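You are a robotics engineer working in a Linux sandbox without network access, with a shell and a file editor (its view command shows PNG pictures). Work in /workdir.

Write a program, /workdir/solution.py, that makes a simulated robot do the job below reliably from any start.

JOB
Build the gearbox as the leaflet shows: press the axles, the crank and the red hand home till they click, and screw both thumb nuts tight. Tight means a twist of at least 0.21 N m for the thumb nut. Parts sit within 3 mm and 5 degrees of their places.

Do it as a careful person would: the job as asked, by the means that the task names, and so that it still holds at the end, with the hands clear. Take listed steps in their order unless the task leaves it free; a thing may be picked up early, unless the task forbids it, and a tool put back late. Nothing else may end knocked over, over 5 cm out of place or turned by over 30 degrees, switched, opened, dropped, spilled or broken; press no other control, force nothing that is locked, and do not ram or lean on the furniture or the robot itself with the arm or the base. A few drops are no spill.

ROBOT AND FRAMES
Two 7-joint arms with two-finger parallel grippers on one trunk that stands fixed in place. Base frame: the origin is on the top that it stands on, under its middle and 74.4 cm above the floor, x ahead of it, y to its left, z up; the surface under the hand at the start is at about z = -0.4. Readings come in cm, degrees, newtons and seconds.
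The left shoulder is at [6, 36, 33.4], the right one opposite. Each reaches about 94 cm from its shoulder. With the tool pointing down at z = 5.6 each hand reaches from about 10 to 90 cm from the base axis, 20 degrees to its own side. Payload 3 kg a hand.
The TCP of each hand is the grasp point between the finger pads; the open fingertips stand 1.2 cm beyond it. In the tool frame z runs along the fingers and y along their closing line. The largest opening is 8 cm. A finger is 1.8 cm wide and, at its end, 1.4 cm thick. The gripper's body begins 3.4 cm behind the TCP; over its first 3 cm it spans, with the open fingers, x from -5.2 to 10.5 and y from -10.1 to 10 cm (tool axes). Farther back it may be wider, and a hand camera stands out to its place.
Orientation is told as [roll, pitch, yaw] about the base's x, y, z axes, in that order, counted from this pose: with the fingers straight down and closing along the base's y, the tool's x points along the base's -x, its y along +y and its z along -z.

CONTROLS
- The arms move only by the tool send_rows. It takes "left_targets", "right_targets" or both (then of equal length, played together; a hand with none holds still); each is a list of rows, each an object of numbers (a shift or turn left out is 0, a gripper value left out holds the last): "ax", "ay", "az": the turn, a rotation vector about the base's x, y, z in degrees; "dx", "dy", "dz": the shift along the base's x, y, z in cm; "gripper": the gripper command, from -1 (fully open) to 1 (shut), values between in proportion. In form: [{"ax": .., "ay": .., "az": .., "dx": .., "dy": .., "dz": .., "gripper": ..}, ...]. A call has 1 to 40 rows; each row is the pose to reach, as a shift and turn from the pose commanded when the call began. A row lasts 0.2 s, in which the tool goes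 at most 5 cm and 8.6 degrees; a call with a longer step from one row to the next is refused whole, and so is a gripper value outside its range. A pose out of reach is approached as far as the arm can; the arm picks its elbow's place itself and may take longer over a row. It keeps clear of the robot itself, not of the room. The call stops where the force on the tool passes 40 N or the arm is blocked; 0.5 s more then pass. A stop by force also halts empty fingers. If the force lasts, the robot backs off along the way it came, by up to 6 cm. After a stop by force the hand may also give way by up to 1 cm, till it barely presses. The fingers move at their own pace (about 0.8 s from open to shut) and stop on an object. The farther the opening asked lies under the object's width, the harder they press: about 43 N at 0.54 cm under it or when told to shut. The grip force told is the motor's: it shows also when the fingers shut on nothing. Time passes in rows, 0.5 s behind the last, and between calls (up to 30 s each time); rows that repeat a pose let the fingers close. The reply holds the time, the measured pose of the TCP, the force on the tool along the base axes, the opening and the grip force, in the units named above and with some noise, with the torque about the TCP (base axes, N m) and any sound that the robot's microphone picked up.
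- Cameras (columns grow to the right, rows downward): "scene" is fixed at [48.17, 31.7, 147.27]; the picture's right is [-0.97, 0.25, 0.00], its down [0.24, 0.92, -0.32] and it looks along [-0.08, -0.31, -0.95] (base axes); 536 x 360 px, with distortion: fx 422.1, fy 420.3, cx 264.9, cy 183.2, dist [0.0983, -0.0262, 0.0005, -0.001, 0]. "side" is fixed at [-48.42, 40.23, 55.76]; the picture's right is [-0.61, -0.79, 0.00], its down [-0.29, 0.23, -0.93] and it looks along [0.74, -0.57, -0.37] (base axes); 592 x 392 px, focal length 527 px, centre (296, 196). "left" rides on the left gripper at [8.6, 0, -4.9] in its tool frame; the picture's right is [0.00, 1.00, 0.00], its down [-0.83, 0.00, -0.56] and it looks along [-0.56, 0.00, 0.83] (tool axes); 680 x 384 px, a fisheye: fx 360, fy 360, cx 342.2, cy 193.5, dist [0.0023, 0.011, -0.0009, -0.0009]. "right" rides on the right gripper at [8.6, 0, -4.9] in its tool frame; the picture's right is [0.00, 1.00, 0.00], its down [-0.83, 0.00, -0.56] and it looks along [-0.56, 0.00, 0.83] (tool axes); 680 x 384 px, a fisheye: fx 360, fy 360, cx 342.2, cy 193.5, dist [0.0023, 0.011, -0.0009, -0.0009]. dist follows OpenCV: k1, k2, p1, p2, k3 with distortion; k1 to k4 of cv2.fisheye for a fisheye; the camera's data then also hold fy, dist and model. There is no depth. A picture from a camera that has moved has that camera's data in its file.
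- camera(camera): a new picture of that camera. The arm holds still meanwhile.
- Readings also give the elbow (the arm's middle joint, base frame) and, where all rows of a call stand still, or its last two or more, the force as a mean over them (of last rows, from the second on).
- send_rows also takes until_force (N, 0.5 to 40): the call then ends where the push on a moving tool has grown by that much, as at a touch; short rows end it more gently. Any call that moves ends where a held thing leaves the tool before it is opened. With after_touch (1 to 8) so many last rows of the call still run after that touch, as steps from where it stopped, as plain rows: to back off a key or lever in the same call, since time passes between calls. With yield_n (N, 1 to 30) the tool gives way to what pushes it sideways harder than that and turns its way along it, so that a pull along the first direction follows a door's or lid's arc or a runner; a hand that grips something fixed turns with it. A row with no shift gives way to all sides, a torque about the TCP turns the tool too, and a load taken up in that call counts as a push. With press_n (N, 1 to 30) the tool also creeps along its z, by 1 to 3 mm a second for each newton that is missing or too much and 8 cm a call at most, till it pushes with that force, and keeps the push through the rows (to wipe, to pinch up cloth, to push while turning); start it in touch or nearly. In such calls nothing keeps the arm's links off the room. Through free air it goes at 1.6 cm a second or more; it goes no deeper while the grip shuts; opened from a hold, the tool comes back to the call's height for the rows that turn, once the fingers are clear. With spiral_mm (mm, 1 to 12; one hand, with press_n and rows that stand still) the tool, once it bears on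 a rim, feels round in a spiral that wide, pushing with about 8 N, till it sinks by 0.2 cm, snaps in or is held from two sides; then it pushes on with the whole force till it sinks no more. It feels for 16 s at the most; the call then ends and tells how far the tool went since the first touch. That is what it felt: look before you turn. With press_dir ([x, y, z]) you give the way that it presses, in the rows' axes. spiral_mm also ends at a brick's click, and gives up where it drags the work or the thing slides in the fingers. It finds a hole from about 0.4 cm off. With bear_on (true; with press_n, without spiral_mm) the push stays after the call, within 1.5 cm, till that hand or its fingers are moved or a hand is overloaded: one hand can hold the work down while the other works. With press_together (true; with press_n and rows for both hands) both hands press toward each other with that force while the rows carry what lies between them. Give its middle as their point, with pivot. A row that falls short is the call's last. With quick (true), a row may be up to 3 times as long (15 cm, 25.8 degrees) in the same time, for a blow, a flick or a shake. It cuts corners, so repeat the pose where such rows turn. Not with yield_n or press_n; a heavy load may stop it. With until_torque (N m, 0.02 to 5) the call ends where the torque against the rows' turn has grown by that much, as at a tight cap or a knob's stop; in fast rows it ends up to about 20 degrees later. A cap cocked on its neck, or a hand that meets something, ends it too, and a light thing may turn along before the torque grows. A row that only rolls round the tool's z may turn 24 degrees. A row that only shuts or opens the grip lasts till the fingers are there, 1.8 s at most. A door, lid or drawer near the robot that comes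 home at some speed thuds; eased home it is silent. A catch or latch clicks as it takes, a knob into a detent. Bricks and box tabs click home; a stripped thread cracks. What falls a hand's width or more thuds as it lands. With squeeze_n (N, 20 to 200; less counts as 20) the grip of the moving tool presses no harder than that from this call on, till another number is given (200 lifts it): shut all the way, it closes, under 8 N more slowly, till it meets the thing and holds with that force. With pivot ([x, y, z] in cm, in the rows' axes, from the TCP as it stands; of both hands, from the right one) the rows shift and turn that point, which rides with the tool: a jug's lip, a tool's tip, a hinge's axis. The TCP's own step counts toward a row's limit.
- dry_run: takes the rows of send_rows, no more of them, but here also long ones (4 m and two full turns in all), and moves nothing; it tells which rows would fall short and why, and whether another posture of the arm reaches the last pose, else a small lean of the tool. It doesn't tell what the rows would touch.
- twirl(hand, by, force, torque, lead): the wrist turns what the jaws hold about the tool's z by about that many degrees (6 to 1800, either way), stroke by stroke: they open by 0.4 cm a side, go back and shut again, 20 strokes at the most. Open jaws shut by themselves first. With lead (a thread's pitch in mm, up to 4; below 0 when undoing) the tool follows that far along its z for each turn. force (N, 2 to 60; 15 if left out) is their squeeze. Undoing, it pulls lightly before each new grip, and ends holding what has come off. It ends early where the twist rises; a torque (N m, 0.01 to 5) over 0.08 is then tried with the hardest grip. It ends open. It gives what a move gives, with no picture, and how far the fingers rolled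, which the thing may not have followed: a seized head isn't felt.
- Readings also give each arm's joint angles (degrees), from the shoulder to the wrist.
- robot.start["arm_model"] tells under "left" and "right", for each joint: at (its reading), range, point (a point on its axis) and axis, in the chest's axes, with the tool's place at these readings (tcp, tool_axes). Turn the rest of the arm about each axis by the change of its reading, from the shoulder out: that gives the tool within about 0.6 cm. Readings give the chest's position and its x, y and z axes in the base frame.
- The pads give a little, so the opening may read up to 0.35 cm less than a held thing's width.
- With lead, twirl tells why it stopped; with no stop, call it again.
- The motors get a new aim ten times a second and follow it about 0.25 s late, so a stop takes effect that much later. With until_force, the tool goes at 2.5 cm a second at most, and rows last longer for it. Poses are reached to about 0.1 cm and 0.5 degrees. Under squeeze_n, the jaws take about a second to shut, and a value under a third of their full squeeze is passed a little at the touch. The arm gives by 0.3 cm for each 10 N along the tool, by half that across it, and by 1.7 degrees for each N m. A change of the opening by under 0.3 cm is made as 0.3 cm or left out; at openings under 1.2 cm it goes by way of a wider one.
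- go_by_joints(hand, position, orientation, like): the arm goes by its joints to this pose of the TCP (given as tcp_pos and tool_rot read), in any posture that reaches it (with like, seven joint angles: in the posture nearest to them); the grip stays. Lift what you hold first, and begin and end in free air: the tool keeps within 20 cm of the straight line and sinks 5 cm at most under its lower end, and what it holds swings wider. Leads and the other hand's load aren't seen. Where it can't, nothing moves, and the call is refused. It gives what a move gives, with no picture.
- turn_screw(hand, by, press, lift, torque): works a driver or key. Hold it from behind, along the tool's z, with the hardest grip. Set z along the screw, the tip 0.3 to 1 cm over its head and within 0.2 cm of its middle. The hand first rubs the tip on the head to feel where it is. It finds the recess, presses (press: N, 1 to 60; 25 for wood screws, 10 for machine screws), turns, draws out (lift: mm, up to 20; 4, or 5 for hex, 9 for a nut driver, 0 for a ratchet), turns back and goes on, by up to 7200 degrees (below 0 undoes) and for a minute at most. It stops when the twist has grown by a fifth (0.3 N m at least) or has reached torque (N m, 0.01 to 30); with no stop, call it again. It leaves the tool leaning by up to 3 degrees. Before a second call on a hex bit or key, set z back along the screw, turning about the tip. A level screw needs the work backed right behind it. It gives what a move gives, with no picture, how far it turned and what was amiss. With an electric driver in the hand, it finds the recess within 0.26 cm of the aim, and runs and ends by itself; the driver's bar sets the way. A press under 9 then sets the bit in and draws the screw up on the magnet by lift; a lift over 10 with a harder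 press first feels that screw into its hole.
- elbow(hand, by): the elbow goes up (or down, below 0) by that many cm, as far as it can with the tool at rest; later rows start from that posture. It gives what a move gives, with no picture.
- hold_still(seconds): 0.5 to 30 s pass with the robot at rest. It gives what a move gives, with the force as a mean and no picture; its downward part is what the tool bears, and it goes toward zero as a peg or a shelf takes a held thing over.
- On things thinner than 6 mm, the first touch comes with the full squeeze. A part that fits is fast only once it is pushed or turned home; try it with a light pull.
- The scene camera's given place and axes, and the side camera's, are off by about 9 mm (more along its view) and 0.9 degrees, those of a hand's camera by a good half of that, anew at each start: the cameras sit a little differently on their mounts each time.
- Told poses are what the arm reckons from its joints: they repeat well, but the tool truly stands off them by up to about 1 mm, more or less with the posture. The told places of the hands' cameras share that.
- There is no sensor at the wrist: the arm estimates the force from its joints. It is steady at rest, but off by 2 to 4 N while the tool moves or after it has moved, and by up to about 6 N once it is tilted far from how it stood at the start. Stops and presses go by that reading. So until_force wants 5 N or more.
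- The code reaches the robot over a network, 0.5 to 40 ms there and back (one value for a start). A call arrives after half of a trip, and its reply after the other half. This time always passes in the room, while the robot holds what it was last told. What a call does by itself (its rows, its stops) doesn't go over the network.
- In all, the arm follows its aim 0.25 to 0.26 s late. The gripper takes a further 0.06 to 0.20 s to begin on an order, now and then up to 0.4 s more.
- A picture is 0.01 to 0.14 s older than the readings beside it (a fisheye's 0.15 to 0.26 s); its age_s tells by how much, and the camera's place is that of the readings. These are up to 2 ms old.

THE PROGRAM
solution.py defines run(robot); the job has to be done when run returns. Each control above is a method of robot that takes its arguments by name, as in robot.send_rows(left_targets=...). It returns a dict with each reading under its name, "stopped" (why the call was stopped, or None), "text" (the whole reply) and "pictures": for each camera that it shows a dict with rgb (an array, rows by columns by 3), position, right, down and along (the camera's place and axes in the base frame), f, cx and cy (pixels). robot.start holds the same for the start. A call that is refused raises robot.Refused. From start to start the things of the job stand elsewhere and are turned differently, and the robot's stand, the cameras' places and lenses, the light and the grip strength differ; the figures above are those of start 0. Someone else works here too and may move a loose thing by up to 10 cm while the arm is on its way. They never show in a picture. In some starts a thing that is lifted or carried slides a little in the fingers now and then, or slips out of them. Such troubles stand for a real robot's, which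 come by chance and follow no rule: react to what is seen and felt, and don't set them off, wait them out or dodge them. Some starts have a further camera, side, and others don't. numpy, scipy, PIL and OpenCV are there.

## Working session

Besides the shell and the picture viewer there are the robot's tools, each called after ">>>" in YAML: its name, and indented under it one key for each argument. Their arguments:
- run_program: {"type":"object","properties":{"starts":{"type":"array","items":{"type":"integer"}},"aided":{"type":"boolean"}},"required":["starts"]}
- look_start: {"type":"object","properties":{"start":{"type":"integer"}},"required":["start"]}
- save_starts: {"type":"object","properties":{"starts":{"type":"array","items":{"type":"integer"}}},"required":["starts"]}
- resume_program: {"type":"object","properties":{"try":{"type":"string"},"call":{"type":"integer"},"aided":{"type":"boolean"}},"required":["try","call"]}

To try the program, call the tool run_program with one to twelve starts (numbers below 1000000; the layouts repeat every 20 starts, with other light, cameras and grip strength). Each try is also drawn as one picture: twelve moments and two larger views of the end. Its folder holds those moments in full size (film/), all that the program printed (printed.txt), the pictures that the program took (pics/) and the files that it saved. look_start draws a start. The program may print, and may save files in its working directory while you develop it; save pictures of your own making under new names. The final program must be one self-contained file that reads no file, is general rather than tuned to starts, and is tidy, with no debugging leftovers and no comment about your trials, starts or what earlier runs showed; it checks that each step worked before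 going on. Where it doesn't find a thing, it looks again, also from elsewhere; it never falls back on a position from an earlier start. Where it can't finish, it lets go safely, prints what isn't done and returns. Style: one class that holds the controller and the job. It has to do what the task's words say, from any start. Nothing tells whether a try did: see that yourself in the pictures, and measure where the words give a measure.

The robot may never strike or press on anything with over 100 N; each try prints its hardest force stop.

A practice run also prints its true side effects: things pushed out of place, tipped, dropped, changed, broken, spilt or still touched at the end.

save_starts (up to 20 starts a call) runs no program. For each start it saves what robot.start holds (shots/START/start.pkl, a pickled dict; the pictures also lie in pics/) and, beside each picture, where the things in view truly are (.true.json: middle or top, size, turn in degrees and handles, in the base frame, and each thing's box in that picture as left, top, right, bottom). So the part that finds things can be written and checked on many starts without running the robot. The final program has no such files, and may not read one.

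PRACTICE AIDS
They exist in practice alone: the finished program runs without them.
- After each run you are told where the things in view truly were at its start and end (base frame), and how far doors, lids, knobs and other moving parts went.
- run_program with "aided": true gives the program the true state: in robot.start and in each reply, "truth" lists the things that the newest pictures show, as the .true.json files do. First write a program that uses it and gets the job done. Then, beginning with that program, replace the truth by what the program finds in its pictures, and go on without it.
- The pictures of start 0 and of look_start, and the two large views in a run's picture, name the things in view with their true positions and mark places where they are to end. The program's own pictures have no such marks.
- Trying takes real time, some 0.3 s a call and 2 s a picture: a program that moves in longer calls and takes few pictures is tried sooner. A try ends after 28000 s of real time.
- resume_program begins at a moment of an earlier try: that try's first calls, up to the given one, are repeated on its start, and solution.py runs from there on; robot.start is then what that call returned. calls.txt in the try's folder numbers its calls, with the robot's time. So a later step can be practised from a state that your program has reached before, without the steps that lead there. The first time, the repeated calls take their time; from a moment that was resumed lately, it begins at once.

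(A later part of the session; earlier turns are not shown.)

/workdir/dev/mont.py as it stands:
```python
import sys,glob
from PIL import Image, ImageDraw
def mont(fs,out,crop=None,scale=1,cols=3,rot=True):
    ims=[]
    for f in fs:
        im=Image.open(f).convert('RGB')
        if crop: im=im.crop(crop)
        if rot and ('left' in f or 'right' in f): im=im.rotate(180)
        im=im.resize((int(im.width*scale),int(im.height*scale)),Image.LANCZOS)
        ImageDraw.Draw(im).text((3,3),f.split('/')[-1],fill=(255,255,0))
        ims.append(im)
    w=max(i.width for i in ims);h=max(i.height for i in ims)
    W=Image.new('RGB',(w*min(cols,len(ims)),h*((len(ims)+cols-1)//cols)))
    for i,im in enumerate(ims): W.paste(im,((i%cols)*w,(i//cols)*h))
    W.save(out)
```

```bash
cd /workdir && cat src/40_survey.py
```

```text
    # ================================================================== looking round
    def look(self, hand):
        """A picture from a hand, taken once the arm has come to rest."""
        self.call("hold_still", seconds=0.7)
        return self.view(hand, self.robot.camera(camera=hand)["pictures"][hand], self.tool(hand), self.opening(hand))

    def look_from(self, hand, pose):
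        """A picture from a pose, or None if the arm does not get there."""
        station = next(self.stations(hand, [SimpleNamespace(way=[pose], opening=self.opening(hand), cost=0)]), None)
        return self.look(hand) if station and self.travel(hand, station.joints) else None

    def inspect(self, place, count, height=14.0):
        """Pictures of a place from just above everything that stands there, each from another side."""
        views, options = [], []
        for bearing, pitch, (slant, extra) in product(range(0, 360, 20), (0, -20, 25), ((34, 0), (45, 2), (25, 8))):
            tool = self.pose(yaw=bearing, pitch=pitch) @ self.DOWN
            eye = self.apply(tool, self.CAMERA) + (0, 0, self.table + height + extra)
            spot = place - self.toward(bearing) * (eye[2] - place[2]) * np.tan(np.radians(slant - pitch / 2))
            tool[:3, 3] = (*(spot - eye)[:2], self.table + height + extra)
            options.append(SimpleNamespace(way=[tool], opening=8, bearing=bearing, cost=abs(pitch) / 40 + extra / 8))
        with suppress(self.Setback):
            while len(views) < count:
                station = self.go_to(self.both_stations(options, self.blocks()))
                views.append(self.look(station.hand))
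                options = [option for option in options if abs(self.wrap(option.bearing - station.bearing)) > 70]
        return views

    def sweep(self, shift=0.0):
        """Pictures of the table all round both arms, from above everything that stands on it."""
        views = []
        for hand in self.HANDS:
            self.park(self.other(hand))
            for bearing, reach, pitch in ((-72, 36, 36), (-40, 34, 40), (-40, 44, 5), (-3, 44, 5), (-3, 34, 40),
                                          (35, 34, 40), (35, 44, 5), (70, 34, 36)):
                bearing = bearing * self.SIDE[hand] + shift
                place = self.shoulder[hand] * (1, 1, 0) + self.toward(bearing) * reach + (0, 0, 33)
                view = self.look_from(hand, self.pose(place, bearing, pitch) @ self.DOWN)
                if view:
                    self.chart(view)
                    views.append(view)
        self.outline_unknown()
        return views

    def calibrate(self, hand, views, over_base, rise=0.7):
        """Works out how a camera sits on its mount from the fingers in some views and the base in others."""
        fingers = [SimpleNamespace(**{**vars(view), "hidden": view.border}) for view in views]
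        mounts = np.array([np.linalg.inv(view.tool) @ view.told for view in views])

        def cameras(values):
            around = [np.linalg.inv(self.nudged(self.base.pose, values[6:])) @ view.told for view in over_base]
            return np.array([*mounts, *around]) @ self.nudged(np.eye(4), values)

        shapes = [self.TIPS] * len(views) + [self.kinds["base"].shape] * len(over_base)
        values = self.adjust(fingers + over_base, shapes, cameras,
                             (0.5, 0.5, 0.8, 0.5, 0.5, 0.5, 1, 1, rise, 0.1, 0.1, 2), (40, 25, 14, 8, 4, 3, 2))
        self.seating[hand] = self.nudged(np.eye(4), values)
        if over_base:
            self.base.pose = self.nudged(self.base.pose, values[6:] * (1, 1, 1, 0, 0, 1))

    def circle_base(self, hand):
        """Pictures of the base from one spot above it, with the wrist turned between them."""
        self.park(self.other(hand))
        line = (self.base.pose[:3, 3] - self.shoulder[hand]) * (1, 1, 0)
        place = self.shoulder[hand] * (1, 1, 0) + self.toward(self.heading(line)) * np.clip(np.hypot(*line[:2]), 36, 68)
        views = [self.look_from(hand, self.pose(place + (0, 0, 16), self.heading(line) + turn * self.SIDE[hand])
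                                @ self.DOWN) for turn in (90, 0, -90, -180)]
        return [view for view in views if view]

    def identify(self, views, names, fallen=False, least=0.55):
        """Adds the things of some kinds to the parts, looking closer where in doubt; returns the kinds still short."""
        inspected, doubts = [], [None]
        while doubts and len(inspected) < 12 - 7 * fallen:
            colours = {self.kinds[name].colour for name in names if self.lacking(name)}
            found = [part for name, kind in self.kinds.items() if kind.colour in colours
                     for part in self.candidates(views, name, fallen)]
            seen, doubts = list(self.parts), []
            for part in sorted(found, key=lambda part: -part.belief):
                if not self.claimed(self.middle(part), part.kind, seen):
                    seen.append(part)
                    close = any(self.apart(self.centre(part), place) < 3 for place in inspected)
                    sure = part.belief > (least if close else 0.75 + fallen)
                    if sure and part.name in names and self.lacking(part.name):
                        self.parts.append(part)
                    elif part.belief > least - 0.2 and not close:
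                        doubts.append(part)
            colours = {self.kinds[name].colour for name in names if self.lacking(name)}
            doubts = {part.kind.colour: self.centre(part) for part in doubts[::-1] if part.kind.colour in colours}
            for place in doubts.values():
                inspected.append(place)
                views = views + self.inspect(place, 3)
        return [name for name in names if self.lacking(name)]

    def lacking(self, name):
        return self.kinds[name].count - sum(part.name == name for part in self.parts)

    def search(self, views, names, fallen):
        """Looks for things of some kinds in some views, then all over the table; returns the kinds still short."""
        for shift in (18, -18):
            if not self.identify(views, names, fallen, 0.68 if fallen else 0.55):
                return []
            views = self.sweep(shift)
            if self.base:
                views += self.inspect(self.apply(self.base.pose, (shift / 2, 0, self.PLATE)), 3, 18)
            fallen = fallen or shift < 0
        return self.identify(views, names, fallen)

    def gauge(self, fingers):
        """Calibrates both cameras on the base, whose height is felt, and on some views of the fingers."""
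        close = {}
        for hand in self.HANDS[::-1]:
            close[hand], before = self.circle_base(hand), (self.seating[hand], self.base.pose)
            self.calibrate(hand, fingers[hand], close[hand])
            if not self.base.confirmed and any(self.support(view, self.base.kind.shape, self.base.pose) < 0.3
                                               for view in close[hand]):
                self.seating[hand], self.base.pose = before
                raise self.Setback("the base is not where it was", self.base)
        self.table = self.base.pose[2, 3]
        self.table += self.feel(0, self.PLATE)
        for hand in self.HANDS:
            self.base.pose[2, 3] = self.table
            self.calibrate(hand, fingers[hand], close[hand], 0.02)
        return True

    def survey(self):
        """Maps the table, calibrates the cameras and finds the parts."""
        for hand in self.HANDS:
            self.chart(self.look(hand))
        for hand in self.HANDS:
            self.park(hand)
            self.chart(self.look(hand))
        views = self.sweep()
        own = {hand: [view for view in views if view.hand == hand] for hand in self.HANDS}
        for hand in self.HANDS:
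            self.calibrate(hand, own[hand], [])
        if self.search(views, ["base"], False):
            raise self.Setback("the base was not found")
        self.base = self.parts[0]
        self.persist(lambda _: self.gauge({hand: own[hand][:4] for hand in self.HANDS}), self.steps[0])
        self.search(views, [name for name in self.kinds if name not in ("base", "axle")], False)
        for holder, slot in product(self.loose("holder"), self.SLOTS):
            self.parts.append(self.part("axle", holder.pose @ self.pose((slot, 0, 0.6)), holder.belief))
        grid = np.array(list(product(range(-20, 90), range(-100, 101), [self.table])))
        self.wood[self.cells(grid[self.block_gaps(grid, self.blocks()) < 3])] = 1

    def loose(self, name):
        return [part for part in self.parts if part.name == name and part.seat is None]

    def locate(self, part, guesses=()):
        """Finds a thing again that has slipped or was moved: at some guessed poses, near by, or anywhere."""
        kind, before, riders = part.kind, part.pose, self.riders(part)
        views = self.inspect(np.r_[self.centre(part)[:2], self.table + 2], 3, 16)
        poses = [*guesses] + [self.refit(views, kind, pose, (9, 6, 4), 0.6 * (abs(pose[2, 2]) < 0.2 and pose[2, 3] > 2))
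                              for pose in (before, *guesses) if views]
        if views and part.name in ("base", "holder"):
            poses.append(self.refit(views, kind, before, (90, 90, 60, 60, 40, 24, 14, 9, 6, 4)))
        found = max((self.part(part.name, pose, self.belief(views, kind, pose)) for pose in poses if views),
                    key=lambda trial: trial.belief, default=self.part(part.name, before, 1))
        self.parts = [other for other in self.parts if other is not part]
        count, overlap = len(self.parts), max(kind.length / 2, 1.4)
        if found.belief < 0.55 or any(
                rival.belief > found.belief + 0.1 and self.apart(self.middle(rival), self.middle(found)) < overlap
                for rival in self.candidates(views * (found.belief < 0.85), part.name, True)):
            self.search(views, [part.name], True)
            if len(self.parts) == count:
                raise self.Setback(f"the {part.name} is lost")
            found = self.parts.pop(count)
        part.confirmed = np.linalg.norm(self.middle(found) - self.middle(part)) < 0.3
        part.pose, part.belief = found.pose, found.belief
        if part.name == "holder":
            part.pose = part.pose @ self.pose(yaw=180 * (part.pose[:3, 0] @ before[:3, 0] < 0))
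        for rider in riders:
            rider.pose = part.pose @ np.linalg.inv(before) @ rider.pose
        self.parts.append(part)

    def riders(self, thing):
        """The parts that move along with a thing: the axles in the holder, or what is on the base's pins."""
        return [part for part in self.parts if part is not thing and (
            thing.name == "holder" and self.in_holder(part.pose, thing.pose)
            or thing is self.base and any(self.on_pin(part.pose, step) for step in self.steps))]

    @staticmethod
    def in_holder(pose, holder):
        return pose[2, 2] > 0.99 and (np.abs((np.linalg.inv(holder) @ pose)[:3, 3]) < (7, 1, 1)).all()

    def holders_of(self, pose):
        return [holder for holder in self.loose("holder") if self.in_holder(pose, holder.pose)]

    def blocks(self, without=None, finished=False):
        """The things on the table as rounded blocks: x, y, yaw, half length, half width, rounding, top.

        One part may be left out, and the gearbox may be taken as finished.
        """
        left_out = without, self.load and self.load.part
        things = [(part.kind, self.place_of(part)) for part in self.parts
                  if all(part is not other for other in left_out)]
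        things += [(self.kinds[step.name], self.base.pose @ self.seat(step)) for step in self.steps if finished]
        rows = []
        for kind, pose in things:
            solids = [solid for solids in kind.shape.values() for solid in solids]
            if kind is self.kinds["base"]:
                solids = kind.shape["grey"] + [self.cylinder(0.4, 0, self.STUD_TOP, x) for x in self.STUDS]
            for solid in solids:
                corners = self.apply(pose, solid)
                centre, size, yaw = cv2.minAreaRect(corners[:, :2].astype(np.float32))
                rounding = min(size) / 2 * (len(solid) > 8 and abs(pose[2, 2]) > 0.9)
                top = corners[:, 2].max() - 0.25 * (min(size) > 3)
                rows.append((*centre, yaw, size[0] / 2 - rounding, size[1] / 2 - rounding, rounding, top))
        return np.reshape(rows, (-1, 7))

    def place_of(self, part):
        return part.pose if part.seat is None else self.base.pose @ part.seat
```

>>> run_program:
  starts: [9]

```text
start 9: the simulator could not run this start; take another
```

>>> run_program:
  starts: [151,152,153,154,155,156,157,158,159,160,161,162]

```text
start 151: the program ran to its end; ended at 2098 s after 968 calls; force stops 0; side effects: none; picture: runs/065_start151/film.png
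truly, at the start (base frame, cm): gearbox base middle [25.7, 17.3, 4.8], turned -130.0 degrees; short brass collar middle [13.8, 21.0, -0.1], turned -107.0 degrees; short brass collar middle [8.8, 11.9, -0.1], turned -35.0 degrees; medium brass collar middle [-10.2, -18.3, 0.4], turned -155.0 degrees; tall brass collar middle [6.9, 6.9, 1.0], turned -20.0 degrees; input pinion middle [45.6, 55.4, 2.8], turned -134.0 degrees; double gear middle [12.3, -5.2, 1.5], turned -37.0 degrees; double gear middle [24.5, 40.7, 1.0], turned -88.0 degrees; output gear middle [10.1, -19.1, 2.0], turned 30.0 degrees; pillar sleeve middle [45.4, 45.5, 2.0], turned -64.0 degrees; pillar sleeve middle [0.2, -21.6, 2.0], turned -143.0 degrees; wooden bridge middle [40.3, 8.0, -0.1], turned -116.0 degrees; scale ring middle [38.8, -22.3, -0.2], turned -145.0 degrees; steel axle middle [52.2, 38.8, 3.7], turned 127.0 degrees; steel axle middle [49.0, 36.4, 3.7], turned 127.0 degrees; steel axle middle [45.8, 34.0, 3.7], turned 127.0 degrees
truly, at the end (base frame, cm): gearbox base middle [25.6, 17.2, 4.8], turned -130.0 degrees; short brass collar middle [31.0, 23.5, 1.9], turned -126.0 degrees; short brass collar middle [27.4, 19.3, 1.9], turned -15.0 degrees; tall brass collar middle [20.3, 11.0, 3.0], turned 37.0 degrees; input pinion middle [31.0, 23.5, 5.8], turned -180.0 degrees; double gear middle [27.4, 19.4, 4.5], turned -152.0 degrees; double gear middle [23.9, 15.2, 5.1], turned -148.0 degrees; output gear middle [20.3, 11.0, 7.2], turned -33.0 degrees; pillar sleeve middle [35.1, 28.3, 4.0], turned -92.0 degrees; pillar sleeve middle [16.3, 6.3, 4.0], turned 123.0 degrees; wooden bridge middle [25.7, 17.3, 7.2], turned -131.0 degrees; scale ring middle [20.3, 11.1, 8.2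], turned -14.0 degrees; steel axle middle [20.3, 11.0, 3.9], turned 96.0 degrees; steel axle middle [23.9, 15.2, 3.9], turned 157.0 degrees; steel axle middle [27.4, 19.3, 3.9], turned 123.0 degrees; steel axle middle [31.0, 23.5, 3.9], turned 172.0 degrees
Setback: no hand got at the nut.
The axle has clicked home.
The axle has clicked home.
The axle has clicked home.
The axle has clicked home.
The short collar is in place.
The short collar is in place.
The medium collar is in place.
The tall collar is in place.
The pinion is in place.
The white gear is in place.
The blue gear is in place.
The green gear is in place.
The sleeve is in place.
The sleeve is in place.
The bridge is in place.
The ring is in place.
Setback: the base is not where it was.
The nut is in place.
The nut is in place.
The crank has clicked home.
The red hand has clicked home.
The gearbox is built.

start 152: the program ran to its end; ended at 1959 s after 1177 calls; force stops 0; side effects: none; picture: runs/065_start152/film.png
truly, at the start (base frame, cm): gearbox base middle [31.9, 24.2, 4.5], turned -95.0 degrees; short brass collar middle [21.3, 24.3, -0.4], turned 175.0 degrees; short brass collar middle [39.7, 20.4, -0.4], turned -72.0 degrees; medium brass collar middle [20.2, 15.0, 0.2], turned 175.0 degrees; tall brass collar middle [60.0, -5.1, 0.7], turned 31.0 degrees; input pinion middle [7.2, 49.1, 2.6], turned 171.0 degrees; double gear middle [19.6, -14.5, 1.3], turned 69.0 degrees; double gear middle [47.9, 67.8, 0.7], turned -73.0 degrees; output gear middle [6.6, 11.5, 1.8], turned -86.0 degrees; pillar sleeve middle [33.2, 53.2, 1.8], turned 60.0 degrees; pillar sleeve middle [16.7, 27.3, 1.8], turned 103.0 degrees; wooden bridge middle [46.5, 15.3, -0.4], turned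 76.0 degrees; scale ring middle [46.1, -11.8, -0.4], turned 14.0 degrees; steel axle middle [28.0, 61.2, 3.5], turned 177.0 degrees; steel axle middle [27.8, 57.2, 3.5], turned 177.0 degrees; steel axle middle [27.5, 53.2, 3.5], turned 177.0 degrees
truly, at the end (base frame, cm): gearbox base middle [31.7, 24.3, 4.5], turned -95.0 degrees; short brass collar middle [31.9, 27.1, 1.6], turned 157.0 degrees; short brass collar middle [32.4, 32.5, 1.6], turned -83.0 degrees; medium brass collar middle [31.5, 21.6, 2.2], turned -165.0 degrees; tall brass collar middle [31.1, 16.2, 2.7], turned 54.0 degrees; input pinion middle [32.4, 32.5, 5.6], turned 146.0 degrees; double gear middle [31.9, 27.1, 4.3], turned 84.0 degrees; double gear middle [31.6, 21.6, 4.8], turned -151.0 degrees; output gear middle [31.1, 16.2, 7.0], turned -53.0 degrees; pillar sleeve middle [33.0, 38.8, 3.8], turned 38.0 degrees; pillar sleeve middle [30.5, 9.9, 3.8], turned 85.0 degrees; wooden bridge middle [31.7, 24.4, 7.0], turned -95.0 degrees; scale ring middle [31.1, 16.2, 7.9], turned 74.0 degrees; steel axle middle [32.4, 32.5, 3.7], turned 112.0 degrees; steel axle middle [32.0, 27.0, 3.7], turned 113.0 degrees; steel axle middle [31.5, 21.6, 3.7], turned 97.0 degrees
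The axle has clicked home.
The axle has clicked home.
The axle has clicked home.
The axle has clicked home.
The short collar is in place.
The short collar is in place.
Setback: the medium collar is not where it was.
The medium collar is in place.
The tall collar is in place.
The pinion is in place.
The white gear is in place.
The blue gear is in place.
The green gear is in place.
The sleeve is in place.
The sleeve is in place.
Setback: the bridge slipped.
Setback: the bridge slipped.
The bridge is in place.
The ring is in place.
The nut is in place.
The nut is in place.
The crank has clicked home.
The red hand has clicked home.
The gearbox is built.

start 153: the program ran to its end; ended at 1747 s after 967 calls; force stops 0; side effects: none; picture: runs/065_start153/film.png
truly, at the start (base frame, cm): gearbox base middle [19.3, 5.7, 5.4], turned 97.0 degrees; short brass collar middle [42.8, -21.9, 0.5], turned -38.0 degrees; short brass collar middle [48.4, -6.3, 0.5], turned -172.0 degrees; medium brass collar middle [15.6, -26.5, 1.0], turned -122.0 degrees; tall brass collar middle [27.0, -15.3, 1.6], turned -112.0 degrees; input pinion middle [36.5, 40.4, 3.4], turned 78.0 degrees; double gear middle [55.1, -30.5, 2.1], turned 124.0 degrees; double gear middle [57.6, 53.5, 1.6], turned 1.0 degrees; output gear middle [35.0, -18.3, 2.6], turned 7.0 degrees; pillar sleeve middle [23.2, 28.4, 2.6], turned 61.0 degrees; pillar sleeve middle [26.2, -26.0, 2.6], turned 173.0 degrees; wooden bridge middle [41.3, 10.3, 0.5], turned -88.0 degrees; scale ring middle [32.2, 11.7, 0.4], turned -52.0 degrees; steel axle middle [26.3, 49.9, 4.3], turned -173.0 degrees; steel axle middle [26.8, 45.9, 4.3], turned -173.0 degrees; steel axle middle [27.3,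 41.9, 4.3], turned -173.0 degrees
truly, at the end (base frame, cm): gearbox base middle [19.4, 5.7, 5.4], turned 96.0 degrees; short brass collar middle [19.7, 3.0, 2.5], turned 17.0 degrees; short brass collar middle [20.3, -2.5, 2.5], turned 176.0 degrees; medium brass collar middle [19.1, 8.4, 3.0], turned 150.0 degrees; tall brass collar middle [18.5, 13.8, 3.6], turned -96.0 degrees; input pinion middle [20.3, -2.5, 6.4], turned 9.0 degrees; double gear middle [19.7, 3.0, 5.1], turned -97.0 degrees; double gear middle [19.1, 8.4, 5.7], turned -155.0 degrees; output gear middle [18.5, 13.8, 7.8], turned -1.0 degrees; pillar sleeve middle [17.8, 20.1, 4.6], turned 24.0 degrees; pillar sleeve middle [21.0, -8.8, 4.6], turned 152.0 degrees; wooden bridge middle [19.4, 5.7, 7.8], turned -83.0 degrees; scale ring middle [18.5, 13.8, 8.8], turned -94.0 degrees; steel axle middle [20.3, -2.5, 4.5], turned 100.0 degrees; steel axle middle [19.1, 8.4, 4.5], turned 142.0 degrees; steel axle middle [18.5, 13.8, 4.5], turned 142.0 degrees
The axle has clicked home.
The axle has clicked home.
The axle has clicked home.
The axle has clicked home.
The short collar is in place.
The short collar is in place.
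The medium collar is in place.
The tall collar is in place.
The pinion is in place.
The white gear is in place.
The blue gear is in place.
The green gear is in place.
The sleeve is in place.
The sleeve is in place.
Setback: the base is not where it was.
The bridge is in place.
The ring is in place.
Setback: the base is not where it was.
The nut is in place.
The nut is in place.
The crank has clicked home.
The red hand has clicked home.
The gearbox is built.

start 154: the program ran to its end; ended at 1745 s after 902 calls; force stops 0; side effects: none; picture: runs/065_start154/film.png
truly, at the start (base frame, cm): gearbox base middle [15.9, 2.1, 5.2], turned -99.0 degrees; short brass collar middle [25.1, -6.1, 0.3], turned -22.0 degrees; short brass collar middle [30.2, -25.7, 0.3], turned 59.0 degrees; medium brass collar middle [47.1, -28.6, 0.8], turned -83.0 degrees; tall brass collar middle [41.0, -33.4, 1.4], turned -15.0 degrees; input pinion middle [34.2, 39.6, 3.2], turned -106.0 degrees; double gear middle [30.1, -40.0, 1.9], turned -43.0 degrees; double gear middle [34.1, 21.4, 1.4], turned 36.0 degrees; output gear middle [1.0, -14.4, 2.4], turned 173.0 degrees; pillar sleeve middle [19.1, 46.1, 2.4], turned 9.0 degrees; pillar sleeve middle [37.6, 3.9, 2.4], turned -98.0 degrees; wooden bridge middle [56.5, -15.9, 0.3], turned -159.0 degrees; scale ring middle [20.4, -31.3, 0.2], turned 31.0 degrees; steel axle middle [18.7, 35.2, 4.1], turned 165.0 degrees; steel axle middle [17.7, 31.3, 4.1], turned 165.0 degrees; steel axle middle [16.7, 27.5, 4.1], turned 165.0 degrees
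truly, at the end (base frame, cm): gearbox base middle [15.8, 2.0, 5.2], turned -99.0 degrees; short brass collar middle [17.2, 10.1, 2.3], turned 12.0 degrees; medium brass collar middle [15.4, -0.7, 2.8], turned 78.0 degrees; tall brass collar middle [14.5, -6.0, 3.4], turned 87.0 degrees; input pinion middle [17.1, 10.1, 6.2], turned -43.0 degrees; double gear middle [16.2, 4.7, 4.9], turned 21.0 degrees; double gear middle [15.4, -0.7, 5.5], turned 66.0 degrees; output gear middle [14.5, -6.1, 7.6], turned 119.0 degrees; pillar sleeve middle [13.5, -12.2, 4.4], turned -34.0 degrees; pillar sleeve middle [18.1, 16.3, 4.4], turned 39.0 degrees; wooden bridge middle [15.8, 2.0, 7.6], turned -99.0 degrees; scale ring middle [14.5, -6.1, 8.6], turned -13.0 degrees; steel axle middle [15.4, -0.6, 4.3], turned 156.0 degrees; steel axle middle [14.5, -6.1, 4.3], turned 171.0 degrees; steel axle middle [16.3, 4.7, 4.3], turned -100.0 degrees; steel axle middle [17.1, 10.1, 4.3], turned -38.0 degrees
The axle has clicked home.
The axle has clicked home.
The axle has clicked home.
The axle has clicked home.
The short collar is in place.
The short collar is in place.
The medium collar is in place.
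The tall collar is in place.
The pinion is in place.
The white gear is in place.
The blue gear is in place.
The green gear is in place.
The sleeve is in place.
The sleeve is in place.
The bridge is in place.
The ring is in place.
Setback: the base is not where it was.
The nut is in place.
The nut is in place.
The crank has clicked home.
The red hand has clicked home.
The gearbox is built.

start 155: the program ran to its end; ended at 1902 s after 966 calls; force stops 2, the hardest at 40 N; side effects: none; picture: runs/065_start155/film.png
truly, at the start (base frame, cm): gearbox base middle [26.4, 3.6, 4.7], turned -88.0 degrees; short brass collar middle [1.5, -19.6, -0.2], turned 82.0 degrees; short brass collar middle [27.0, -16.4, -0.2], turned -142.0 degrees; medium brass collar middle [24.8, -41.1, 0.3], turned 84.0 degrees; tall brass collar middle [42.9, -32.6, 0.9], turned 115.0 degrees; input pinion middle [13.6, 11.0, 2.7], turned 158.0 degrees; double gear middle [52.7, -22.2, 1.4], turned 134.0 degrees; double gear middle [18.6, 48.6, 0.9], turned -102.0 degrees; output gear middle [11.3, -6.7, 1.9], turned 20.0 degrees; pillar sleeve middle [46.0, 0.1, 2.0], turned -12.0 degrees; pillar sleeve middle [20.9, -16.5, 2.0], turned -127.0 degrees; wooden bridge middle [40.1, 3.3, -0.2], turned -86.0 degrees; scale ring middle [27.9, -31.1, -0.3], turned -61.0 degrees; steel axle middle [23.0, 36.7, 3.6], turned -178.0 degrees; steel axle middle [23.2, 32.7, 3.6], turned -178.0 degrees; steel axle middle [23.3, 28.7, 3.6], turned -178.0 degrees
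truly, at the end (base frame, cm): gearbox base middle [26.4, 3.7, 4.7], turned -89.0 degrees; short brass collar middle [26.2, 11.8, 1.8], turned -154.0 degrees; medium brass collar middle [26.5, 1.0, 2.3], turned 88.0 degrees; tall brass collar middle [26.6, -4.5, 2.9], turned 172.0 degrees; input pinion middle [26.2, 11.8, 5.7], turned -158.0 degrees; double gear middle [26.4, 6.4, 4.4], turned 174.0 degrees; double gear middle [26.5, 0.9, 5.0], turned -162.0 degrees; output gear middle [26.7, -4.5, 7.1], turned 70.0 degrees; pillar sleeve middle [26.0, 18.1, 4.0], turned -43.0 degrees; pillar sleeve middle [26.8, -10.8, 4.0], turned -119.0 degrees; wooden bridge middle [26.4, 3.6, 7.1], turned -89.0 degrees; scale ring middle [26.6, -4.5, 8.1], turned 6.0 degrees; steel axle middle [26.6, -4.5, 3.8], turned -178.0 degrees; steel axle middle [26.5, 0.9, 3.9], turned 105.0 degrees; steel axle middle [26.4, 6.4, 3.8], turned 121.0 degrees; steel axle middle [26.2, 11.8, 3.8], turned 109.0 degrees
The axle has clicked home.
The axle has clicked home.
Setback: the axle slipped.
Setback: the axle is not at its place.
The axle has clicked home.
The axle has clicked home.
The short collar is in place.
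The short collar is in place.
The medium collar is in place.
The tall collar is in place.
The pinion is in place.
The white gear is in place.
The blue gear is in place.
The green gear is in place.
The sleeve is in place.
The sleeve is in place.
The bridge is in place.
The ring is in place.
The nut is in place.
The nut is in place.
The crank has clicked home.
The red hand has clicked home.
The gearbox is built.

start 156: the program ran to its end; ended at 2275 s after 1044 calls; force stops 0; side effects: none; picture: runs/065_start156/film.png
truly, at the start (base frame, cm): gearbox base middle [24.7, 6.3, 5.3], turned -94.0 degrees; short brass collar middle [7.5, -13.3, 0.4], turned -27.0 degrees; short brass collar middle [11.3, 2.0, 0.4], turned -143.0 degrees; medium brass collar middle [9.7, -23.2, 0.9], turned -51.0 degrees; tall brass collar middle [16.6, 4.3, 1.5], turned -160.0 degrees; input pinion middle [41.0, -2.6, 3.3], turned 31.0 degrees; double gear middle [-0.9, -15.1, 2.0], turned 85.0 degrees; double gear middle [49.3, 48.4, 1.5], turned 19.0 degrees; output gear middle [49.4, -16.6, 2.5], turned -151.0 degrees; pillar sleeve middle [47.6, 18.6, 2.6], turned 143.0 degrees; pillar sleeve middle [10.0, 10.6, 2.6], turned -95.0 degrees; wooden bridge middle [34.0, 8.9, 0.4], turned -93.0 degrees; scale ring middle [36.8, -19.7, 0.3], turned 72.0 degrees; steel axle middle [19.9, 43.5, 4.2], turned -171.0 degrees; steel axle middle [20.6, 39.5, 4.2], turned -171.0 degrees; steel axle middle [21.2, 35.6, 4.2], turned -171.0 degrees
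truly, at the end (base frame, cm): gearbox base middle [28.9, 8.9, 5.7], turned -76.0 degrees; short brass collar middle [28.5, 11.6, 2.8], turned 28.0 degrees; short brass collar middle [27.2, 16.9, 2.8], turned 146.0 degrees; medium brass collar middle [29.8, 6.3, 3.3], turned -77.0 degrees; tall brass collar middle [31.0, 1.0, 3.9], turned -65.0 degrees; input pinion middle [26.8, 16.8, 6.7], turned 98.0 degrees; double gear middle [-0.9, -15.3, 2.0], turned 85.0 degrees; double gear middle [49.3, 48.4, 1.5], turned 19.0 degrees; output gear middle [49.4, -16.6, 2.5], turned -151.0 degrees; pillar sleeve middle [47.6, 18.6, 2.6], turned 143.0 degrees; pillar sleeve middle [10.0, 10.6, 2.6], turned -95.0 degrees; wooden bridge middle [38.0, 18.0, 0.4], turned 88.0 degrees; scale ring middle [36.8, -19.7, 0.3], turned 72.0 degrees; steel axle middle [28.4, 11.5, 4.8], turned 119.0 degrees; steel axle middle [31.0, 1.0, 4.8], turned -166.0 degrees; steel axle middle [29.7, 6.3, 4.8], turned -90.0 degrees
The axle has clicked home.
The axle has clicked home.
The axle has clicked home.
The axle has clicked home.
The short collar is in place.
The short collar is in place.
The medium collar is in place.
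The tall collar is in place.
The pinion is in place.
Setback: the arm did not get there.
Setback: the arm did not get there.
Setback: the fingers missed the white gear.
Setback: the fingers missed the white gear.
Setback: the arm did not get there.
Setback: the fingers missed the white gear.
Setback: the arm did not get there.
Setback: the arm did not get there.
Setback: the arm did not get there.
Setback: the arm did not get there.
Setback: the fingers missed the white gear.
Setback: the arm did not get there.
Setback: the fingers missed the white gear.
Setback: the fingers missed the white gear.
Setback: the base is not where it was.
Setback: the arm did not get there.
Setback: the fingers missed the white gear.
Setback: the arm did not get there.
Setback: the fingers missed the white gear.
Setback: the fingers missed the white gear.
Setback: the fingers missed the white gear.
Setback: the fingers missed the white gear.
Setback: the base is not where it was.
Setback: the white gear did not go on.
Stopped: too many tries at the white gear. Not done: white gear, blue gear, green gear, sleeve, sleeve, bridge, ring, nut, nut, crank, red hand.

start 157: the program ran to its end; ended at 1681 s after 930 calls; force stops 0; side effects: none; picture: runs/065_start157/film.png
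truly, at the start (base frame, cm): gearbox base middle [29.6, 10.8, 4.5], turned -88.0 degrees; short brass collar middle [54.4, -18.8, -0.4], turned -12.0 degrees; short brass collar middle [44.0, -33.5, -0.4], turned 148.0 degrees; medium brass collar middle [17.2, -0.3, 0.2], turned 78.0 degrees; tall brass collar middle [58.3, -22.5, 0.7], turned -174.0 degrees; input pinion middle [18.0, 14.9, 2.6], turned -39.0 degrees; double gear middle [10.3, -10.7, 1.3], turned -156.0 degrees; double gear middle [34.5, 52.8, 0.7], turned -139.0 degrees; output gear middle [29.6, -15.6, 1.8], turned -74.0 degrees; pillar sleeve middle [17.4, 8.1, 1.8], turned 143.0 degrees; pillar sleeve middle [44.4, -21.5, 1.8], turned -110.0 degrees; wooden bridge middle [40.3, 11.6, -0.4], turned -89.0 degrees; scale ring middle [25.3, -36.0, -0.4], turned -145.0 degrees; steel axle middle [21.3, 46.8, 3.5], turned -170.0 degrees; steel axle middle [22.1, 42.9, 3.5], turned -170.0 degrees; steel axle middle [22.8, 39.0, 3.5], turned -170.0 degrees
truly, at the end (base frame, cm): gearbox base middle [29.6, 10.8, 4.5], turned -88.0 degrees; medium brass collar middle [29.7, 8.1, 2.2], turned -10.0 degrees; tall brass collar middle [29.8, 2.6, 2.7], turned -131.0 degrees; input pinion middle [29.3, 18.9, 5.6], turned -9.0 degrees; double gear middle [29.5, 13.5, 4.3], turned -99.0 degrees; double gear middle [29.7, 8.0, 4.8], turned 144.0 degrees; output gear middle [29.8, 2.6, 7.0], turned -85.0 degrees; pillar sleeve middle [30.0, -3.7, 3.8], turned 105.0 degrees; pillar sleeve middle [29.2, 25.3, 3.8], turned -101.0 degrees; wooden bridge middle [29.6, 10.8, 7.0], turned -88.0 degrees; scale ring middle [29.8, 2.6, 8.0], turned 137.0 degrees; steel axle middle [29.3, 19.0, 3.7], turned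 122.0 degrees; steel axle middle [29.5, 13.5, 3.7], turned 122.0 degrees; steel axle middle [29.7, 8.1, 3.7], turned 122.0 degrees; steel axle middle [29.8, 2.6, 3.7], turned -70.0 degrees; thumb nut middle [29.1, 25.3, 8.3], turned 123.0 degrees
The axle has clicked home.
The axle has clicked home.
The axle has clicked home.
The axle has clicked home.
The short collar is in place.
The short collar is in place.
The medium collar is in place.
The tall collar is in place.
The pinion is in place.
The white gear is in place.
The blue gear is in place.
The green gear is in place.
The sleeve is in place.
The sleeve is in place.
Setback: the base is not where it was.
The bridge is in place.
The ring is in place.
The nut is in place.
The nut is in place.
The crank has clicked home.
The red hand has clicked home.
The gearbox is built.

start 158: the program ran to its end; ended at 1648 s after 879 calls; force stops 1, the hardest at 40 N; side effects: none; picture: runs/065_start158/film.png
truly, at the start (base frame, cm): gearbox base middle [28.2, -10.3, 4.7], turned -87.0 degrees; short brass collar middle [19.6, -26.9, -0.2], turned 50.0 degrees; short brass collar middle [39.5, -34.4, -0.2], turned -10.0 degrees; medium brass collar middle [19.1, -55.1, 0.4], turned 98.0 degrees; tall brass collar middle [28.6, -36.4, 0.9], turned 38.0 degrees; input pinion middle [46.6, 4.6, 2.8], turned 110.0 degrees; double gear middle [60.1, -26.7, 1.5], turned 35.0 degrees; double gear middle [11.4, 22.1, 0.9], turned 31.0 degrees; output gear middle [11.2, -15.5, 2.0], turned -5.0 degrees; pillar sleeve middle [16.7, 5.3, 2.0], turned -157.0 degrees; pillar sleeve middle [44.6, -10.6, 2.0], turned 45.0 degrees; wooden bridge middle [37.3, -5.7, -0.2], turned -88.0 degrees;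 scale ring middle [30.8, -50.4, -0.2], turned -69.0 degrees; steel axle middle [23.4, 25.1, 3.7], turned -177.0 degrees; steel axle middle [23.6, 21.1, 3.7], turned -177.0 degrees; steel axle middle [23.8, 17.1, 3.7], turned -177.0 degrees
truly, at the end (base frame, cm): gearbox base middle [28.1, -10.3, 4.7], turned -87.0 degrees; short brass collar middle [27.7, -2.2, 1.8], turned 133.0 degrees; short brass collar middle [28.0, -7.6, 1.8], turned 23.0 degrees; medium brass collar middle [28.2, -13.1, 2.4], turned 151.0 degrees; tall brass collar middle [28.5, -18.5, 2.9], turned 79.0 degrees; input pinion middle [27.7, -2.2, 5.8], turned 83.0 degrees; double gear middle [28.0, -7.6, 4.5], turned 83.0 degrees; double gear middle [28.3, -13.1, 5.0], turned 54.0 degrees; output gear middle [28.5, -18.5, 7.2], turned 5.0 degrees; pillar sleeve middle [28.8, -24.8, 4.0], turned 137.0 degrees; pillar sleeve middle [27.4, 4.1, 4.0], turned 39.0 degrees; wooden bridge middle [28.1, -10.3, 7.2], turned -87.0 degrees; scale ring middle [28.5, -18.5, 8.1], turned 26.0 degrees; steel axle middle [28.5, -18.5, 3.9], turned -88.0 degrees; steel axle middle [28.2, -13.1, 3.9], turned 111.0 degrees; steel axle middle [28.0, -7.6, 3.9], turned -163.0 degrees
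The axle has clicked home.
The axle has clicked home.
The axle has clicked home.
The axle has clicked home.
The short collar is in place.
The short collar is in place.
The medium collar is in place.
The tall collar is in place.
The pinion is in place.
The white gear is in place.
The blue gear is in place.
The green gear is in place.
The sleeve is in place.
The sleeve is in place.
The bridge is in place.
The ring is in place.
Setback: the base is not where it was.
The nut is in place.
The nut is in place.
The crank has clicked home.
The red hand has clicked home.
The gearbox is built.

start 159: the program ran to its end; ended at 1704 s after 912 calls; force stops 0; side effects: none; picture: runs/065_start159/film.png
truly, at the start (base frame, cm): gearbox base middle [31.0, 3.9, 5.1], turned 81.0 degrees; short brass collar middle [26.4, -34.9, 0.2], turned -86.0 degrees; short brass collar middle [24.3, -44.3, 0.2], turned 76.0 degrees; medium brass collar middle [14.1, -16.8, 0.8], turned -108.0 degrees; tall brass collar middle [47.7, -31.0, 1.3], turned 85.0 degrees; input pinion middle [36.1, 53.9, 3.2], turned 95.0 degrees; double gear middle [23.0, -19.4, 1.9], turned 100.0 degrees; double gear middle [46.9, 32.6, 1.3], turned 77.0 degrees; output gear middle [58.0, -21.4, 2.4], turned 80.0 degrees; pillar sleeve middle [50.4, 47.1, 2.4], turned -96.0 degrees; pillar sleeve middle [18.3, -30.7, 2.4], turned 155.0 degrees; wooden bridge middle [13.4, 9.8, 0.2], turned 97.0 degrees; scale ring middle [37.0, -25.4, 0.2], turned -172.0 degrees; steel axle middle [28.2, 40.2, 4.1], turned -176.0 degrees; steel axle middle [28.5, 36.2, 4.1], turned -176.0 degrees; steel axle middle [28.8, 32.2, 4.1], turned -176.0 degrees
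truly, at the end (base frame, cm): gearbox base middle [31.0, 3.9, 5.1], turned 81.0 degrees; input pinion middle [29.8, -4.2, 6.2], turned 76.0 degrees; double gear middle [30.6, 1.2, 4.9], turned 113.0 degrees; double gear middle [31.4, 6.6, 5.4], turned 7.0 degrees; output gear middle [32.3, 12.0, 7.6], turned 163.0 degrees; pillar sleeve middle [28.8, -10.4, 4.4], turned -177.0 degrees; pillar sleeve middle [33.2, 18.2, 4.4], turned 140.0 degrees; wooden bridge middle [31.1, 3.9, 7.6], turned 81.0 degrees; scale ring middle [32.3, 12.0, 8.5], turned -91.0 degrees; steel axle middle [31.4, 6.6, 4.3], turned -112.0 degrees; steel axle middle [30.6, 1.2, 4.3], turned 110.0 degrees; thumb nut middle [33.2, 18.2, 8.9], turned -52.0 degrees; thumb nut middle [28.8, -10.5, 8.9], turned -66.0 degrees; crank middle [30.1, -2.8, 10.0], turned 81.0 degrees; indicator hand middle [32.4, 12.6, 10.0], turned 82.0 degrees
The axle has clicked home.
The axle has clicked home.
The axle has clicked home.
The axle has clicked home.
The short collar is in place.
The short collar is in place.
The medium collar is in place.
The tall collar is in place.
Setback: the pinion slipped.
The pinion is in place.
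The white gear is in place.
The blue gear is in place.
The green gear is in place.
The sleeve is in place.
The sleeve is in place.
The bridge is in place.
The ring is in place.
The nut is in place.
The nut is in place.
Setback: the crank slipped.
The crank has clicked home.
The red hand has clicked home.
The gearbox is built.

start 160: the program ran to its end; ended at 1781 s after 1017 calls; force stops 0; side effects: none; picture: runs/065_start160/film.png
truly, at the start (base frame, cm): gearbox base middle [25.8, -18.6, 5.0], turned -89.0 degrees; short brass collar middle [24.2, -38.6, 0.1], turned -50.0 degrees; medium brass collar middle [46.3, -52.8, 0.7], turned 154.0 degrees; tall brass collar middle [22.3, -49.0, 1.2], turned 32.0 degrees; input pinion middle [13.9, -24.0, 3.1], turned -5.0 degrees; double gear middle [38.4, -61.4, 1.8], turned -18.0 degrees; double gear middle [52.9, 24.9, 1.2], turned -179.0 degrees; output gear middle [14.6, -65.0, 2.3], turned 40.0 degrees; pillar sleeve middle [42.7, 25.3, 2.3], turned -112.0 degrees; pillar sleeve middle [34.8, -16.2, 2.3], turned 81.0 degrees; wooden bridge middle [42.3, -17.0, 0.1], turned -85.0 degrees; scale ring middle [59.6, -46.7, 0.1], turned -3.0 degrees; steel axle middle [29.8, 15.4, 4.0], turned -147.0 degrees; steel axle middle [32.0, 12.1, 4.0], turned -147.0 degrees; steel axle middle [34.2, 8.7, 4.0], turned -147.0 degrees; steel axle middle [36.4, 5.4, 4.0], turned -147.0 degrees
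truly, at the end (base frame, cm): gearbox base middle [25.8, -18.7, 5.0], turned -89.0 degrees; medium brass collar middle [25.8, -21.5, 2.7], turned 171.0 degrees; tall brass collar middle [25.9, -26.9, 3.2], turned 69.0 degrees; input pinion middle [25.7, -10.5, 6.1], turned 8.0 degrees; double gear middle [25.8, -16.0, 4.8], turned 74.0 degrees; double gear middle [25.8, -21.4, 5.3], turned 52.0 degrees; output gear middle [25.9, -26.9, 7.5], turned 142.0 degrees; pillar sleeve middle [26.1, -33.2, 4.3], turned -120.0 degrees; pillar sleeve middle [25.5, -4.2, 4.3], turned 108.0 degrees; wooden bridge middle [25.8, -18.7, 7.5], turned -89.0 degrees; scale ring middle [25.9, -26.9, 8.4], turned 52.0 degrees; steel axle middle [26.0, -26.9, 4.2], turned -165.0 degrees; steel axle middle [25.6, -10.5, 4.2], turned -146.0 degrees; steel axle middle [25.7, -16.0, 4.2], turned -146.0 degrees; steel axle middle [25.8, -21.4, 4.2], turned -151.0 degrees; thumb nut middle [25.5, -4.2, 8.8], turned 36.0 degrees
The axle has clicked home.
The axle has clicked home.
The axle has clicked home.
The axle has clicked home.
The short collar is in place.
The short collar is in place.
The medium collar is in place.
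The tall collar is in place.
The pinion is in place.
The white gear is in place.
The blue gear is in place.
The green gear is in place.
The sleeve is in place.
The sleeve is in place.
The bridge is in place.
The ring is in place.
Setback: the base is not where it was.
The nut is in place.
Setback: the arm did not get there.
The nut is in place.
The crank has clicked home.
The red hand has clicked home.
The gearbox is built.

start 161: the program ran to its end; ended at 2420 s after 1294 calls; force stops 0; side effects: none; picture: runs/065_start161/film.png
truly, at the start (base frame, cm): gearbox base middle [27.7, 32.7, 5.2], turned -94.0 degrees; short brass collar middle [18.1, -7.3, 0.3], turned 37.0 degrees; short brass collar middle [42.3, -11.7, 0.3], turned 104.0 degrees; medium brass collar middle [33.7, 5.7, 0.9], turned 151.0 degrees; tall brass collar middle [15.4, 3.7, 1.4], turned -176.0 degrees; input pinion middle [34.0, 58.4, 3.3], turned 165.0 degrees; double gear middle [11.7, 23.1, 2.0], turned 70.0 degrees; double gear middle [35.3, 77.5, 1.4], turned 23.0 degrees; output gear middle [41.9, 4.4, 2.5], turned -87.0 degrees; pillar sleeve middle [46.3, 35.0, 2.5], turned 85.0 degrees; pillar sleeve middle [9.8, 14.4, 2.5], turned 174.0 degrees; wooden bridge middle [39.5, 26.5, 0.3], turned -93.0 degrees; scale ring middle [28.0, -7.5, 0.3], turned 2.0 degrees; steel axle middle [23.6, 67.6, 4.2], turned -167.0 degrees; steel axle middle [24.5, 63.7, 4.2], turned -167.0 degrees; steel axle middle [25.4, 59.8, 4.2], turned -167.0 degrees
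truly, at the end (base frame, cm): gearbox base middle [27.8, 32.7, 5.2], turned -94.0 degrees; short brass collar middle [28.0, 35.4, 2.3], turned 80.0 degrees; medium brass collar middle [27.6, 30.0, 2.9], turned -168.0 degrees; tall brass collar middle [27.2, 24.5, 3.4], turned 148.0 degrees; input pinion middle [28.4, 40.8, 6.3], turned 116.0 degrees; double gear middle [27.9, 35.4, 5.0], turned 84.0 degrees; double gear middle [27.6, 30.0, 5.5], turned 45.0 degrees; output gear middle [27.3, 24.5, 7.7], turned -120.0 degrees; pillar sleeve middle [28.8, 47.1, 4.5], turned 129.0 degrees; pillar sleeve middle [26.8, 18.2, 4.5], turned -139.0 degrees; wooden bridge middle [27.8, 32.7, 7.7], turned -94.0 degrees; scale ring middle [27.2, 24.6, 8.6], turned 161.0 degrees; steel axle middle [28.4, 40.8, 4.4], turned 131.0 degrees; steel axle middle [28.0, 35.4, 4.4], turned 114.0 degrees; steel axle middle [27.6, 30.0, 4.4], turned 146.0 degrees; steel axle middle [27.2, 24.5, 4.4], turned 146.0 degrees
The axle has clicked home.
The axle has clicked home.
The axle has clicked home.
The axle has clicked home.
The short collar is in place.
Setback: the fingers missed the short collar.
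The short collar is in place.
The medium collar is in place.
The tall collar is in place.
The pinion is in place.
The white gear is in place.
Setback: the blue gear slipped.
The blue gear is in place.
The green gear is in place.
The sleeve is in place.
The sleeve is in place.
The bridge is in place.
Setback: the ring slipped.
The ring is in place.
The nut is in place.
The nut is in place.
The crank has clicked home.
The red hand has clicked home.
The gearbox is built.

start 162: the program ran to its end; ended at 1945 s after 1058 calls; force stops 1, the hardest at 52 N; side effects: none; picture: runs/065_start162/film.png
truly, at the start (base frame, cm): gearbox base middle [26.7, -31.2, 5.3], turned -109.0 degrees; short brass collar middle [44.2, -45.8, 0.4], turned 85.0 degrees; short brass collar middle [59.0, -52.9, 0.4], turned 158.0 degrees; medium brass collar middle [45.0, -41.4, 0.9], turned 14.0 degrees; tall brass collar middle [32.8, -62.7, 1.5], turned -60.0 degrees; input pinion middle [26.9, -0.8, 3.3], turned 46.0 degrees; double gear middle [18.7, -63.2, 2.0], turned 48.0 degrees; double gear middle [47.4, 5.2, 1.5], turned 88.0 degrees; output gear middle [38.6, -76.9, 2.5], turned -134.0 degrees; pillar sleeve middle [52.7, -34.0, 2.6], turned -114.0 degrees; pillar sleeve middle [46.6, -56.4, 2.6], turned 135.0 degrees; wooden bridge middle [42.8, -21.9, 0.4], turned -91.0 degrees; scale ring middle [34.9, -54.0, 0.3], turned 145.0 degrees; steel axle middle [17.5, 1.5, 4.2], turned -176.0 degrees; steel axle middle [17.8, -2.5, 4.2], turned -176.0 degrees; steel axle middle [18.0, -6.5, 4.2], turned -176.0 degrees
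truly, at the end (base frame, cm): gearbox base middle [26.7, -31.2, 5.3], turned -110.0 degrees; short brass collar middle [27.6, -28.6, 2.4], turned 121.0 degrees; short brass collar middle [29.4, -23.5, 2.4], turned -147.0 degrees; medium brass collar middle [25.7, -33.7, 2.9], turned 43.0 degrees; tall brass collar middle [23.9, -38.9, 3.5], turned -44.0 degrees; input pinion middle [29.4, -23.5, 6.3], turned 9.0 degrees; double gear middle [27.6, -28.6, 5.0], turned -17.0 degrees; double gear middle [25.7, -33.8, 5.6], turned -38.0 degrees; output gear middle [24.0, -38.9, 7.7], turned -86.0 degrees; pillar sleeve middle [21.7, -44.8, 4.6], turned -135.0 degrees; pillar sleeve middle [31.5, -17.5, 4.6], turned -151.0 degrees; wooden bridge middle [26.7, -31.2, 7.7], turned -110.0 degrees; scale ring middle [23.9, -38.9, 8.7], turned -158.0 degrees; steel axle middle [23.9, -38.9, 4.4], turned -129.0 degrees; steel axle middle [25.7, -33.7, 4.4], turned -137.0 degrees; steel axle middle [27.6, -28.6, 4.4], turned -133.0 degrees
The axle has clicked home.
Setback: the axle is not where it was.
The axle is in place.
The axle has clicked home.
The axle has clicked home.
Setback: the short collar slipped.
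The short collar is in place.
The short collar is in place.
The medium collar is in place.
The tall collar is in place.
The pinion is in place.
The white gear is in place.
The blue gear is in place.
The green gear is in place.
The sleeve is in place.
The sleeve is in place.
The bridge is in place.
The ring is in place.
The nut is in place.
The nut is in place.
The crank has clicked home.
The red hand has clicked home.
The gearbox is built.
```

```bash
cd /workdir; cp solution.py /tmp/solution_065.py; cat /tmp/ends.py; cat /tmp/m.py; ls runs/065_start156 runs/065_start156/film; wc -l runs/065_start156/calls.txt; sed -n 1,6p runs/065_start156/calls.txt | cut -c1-300
```

```text
from PIL import Image, ImageDraw
import glob
ss=[125,126,127,128,130,132,140,141,142,143,144]
ims=[]
for s in ss:
    f=sorted(glob.glob(f'runs/060_start{s}/film/*.png'))[-1]
    im=Image.open(f).convert('RGB'); print(im.size)
    im=im.resize((536,360))
    ImageDraw.Draw(im).text((3,3),str(s),fill=(255,255,0))
    ims.append(im)
W=Image.new('RGB',(536*3,360*4))
for i,im in enumerate(ims): W.paste(im,((i%3)*536,(i//3)*360))
W.save('v/ends060.png')
import sys; sys.path.insert(0,'dev')
from mont import mont
import glob
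fs=[]
for n in sys.argv[2:]: fs+=glob.glob(f'runs/{sys.argv[1]}/pics/{int(n):03d}_*.png')
mont(fs,'v/m.png',cols=2,scale=1)
runs/065_start156:
calls.txt
film
film.png
pics
printed.txt
solution.py

runs/065_start156/film:
00_0s.png
01_46s.png
02_95s.png
03_208s.png
04_326s.png
05_502s.png
06_701s.png
07_871s.png
08_1087s.png
09_1492s.png
10_1852s.png
11_2275s.png
1001 runs/065_start156/calls.txt
1 1.2 s hold_still
2 1.3 s camera
3 2.5 s hold_still
4 2.5 s camera
5 5.2 s go_by_joints
6 6.5 s hold_still
```

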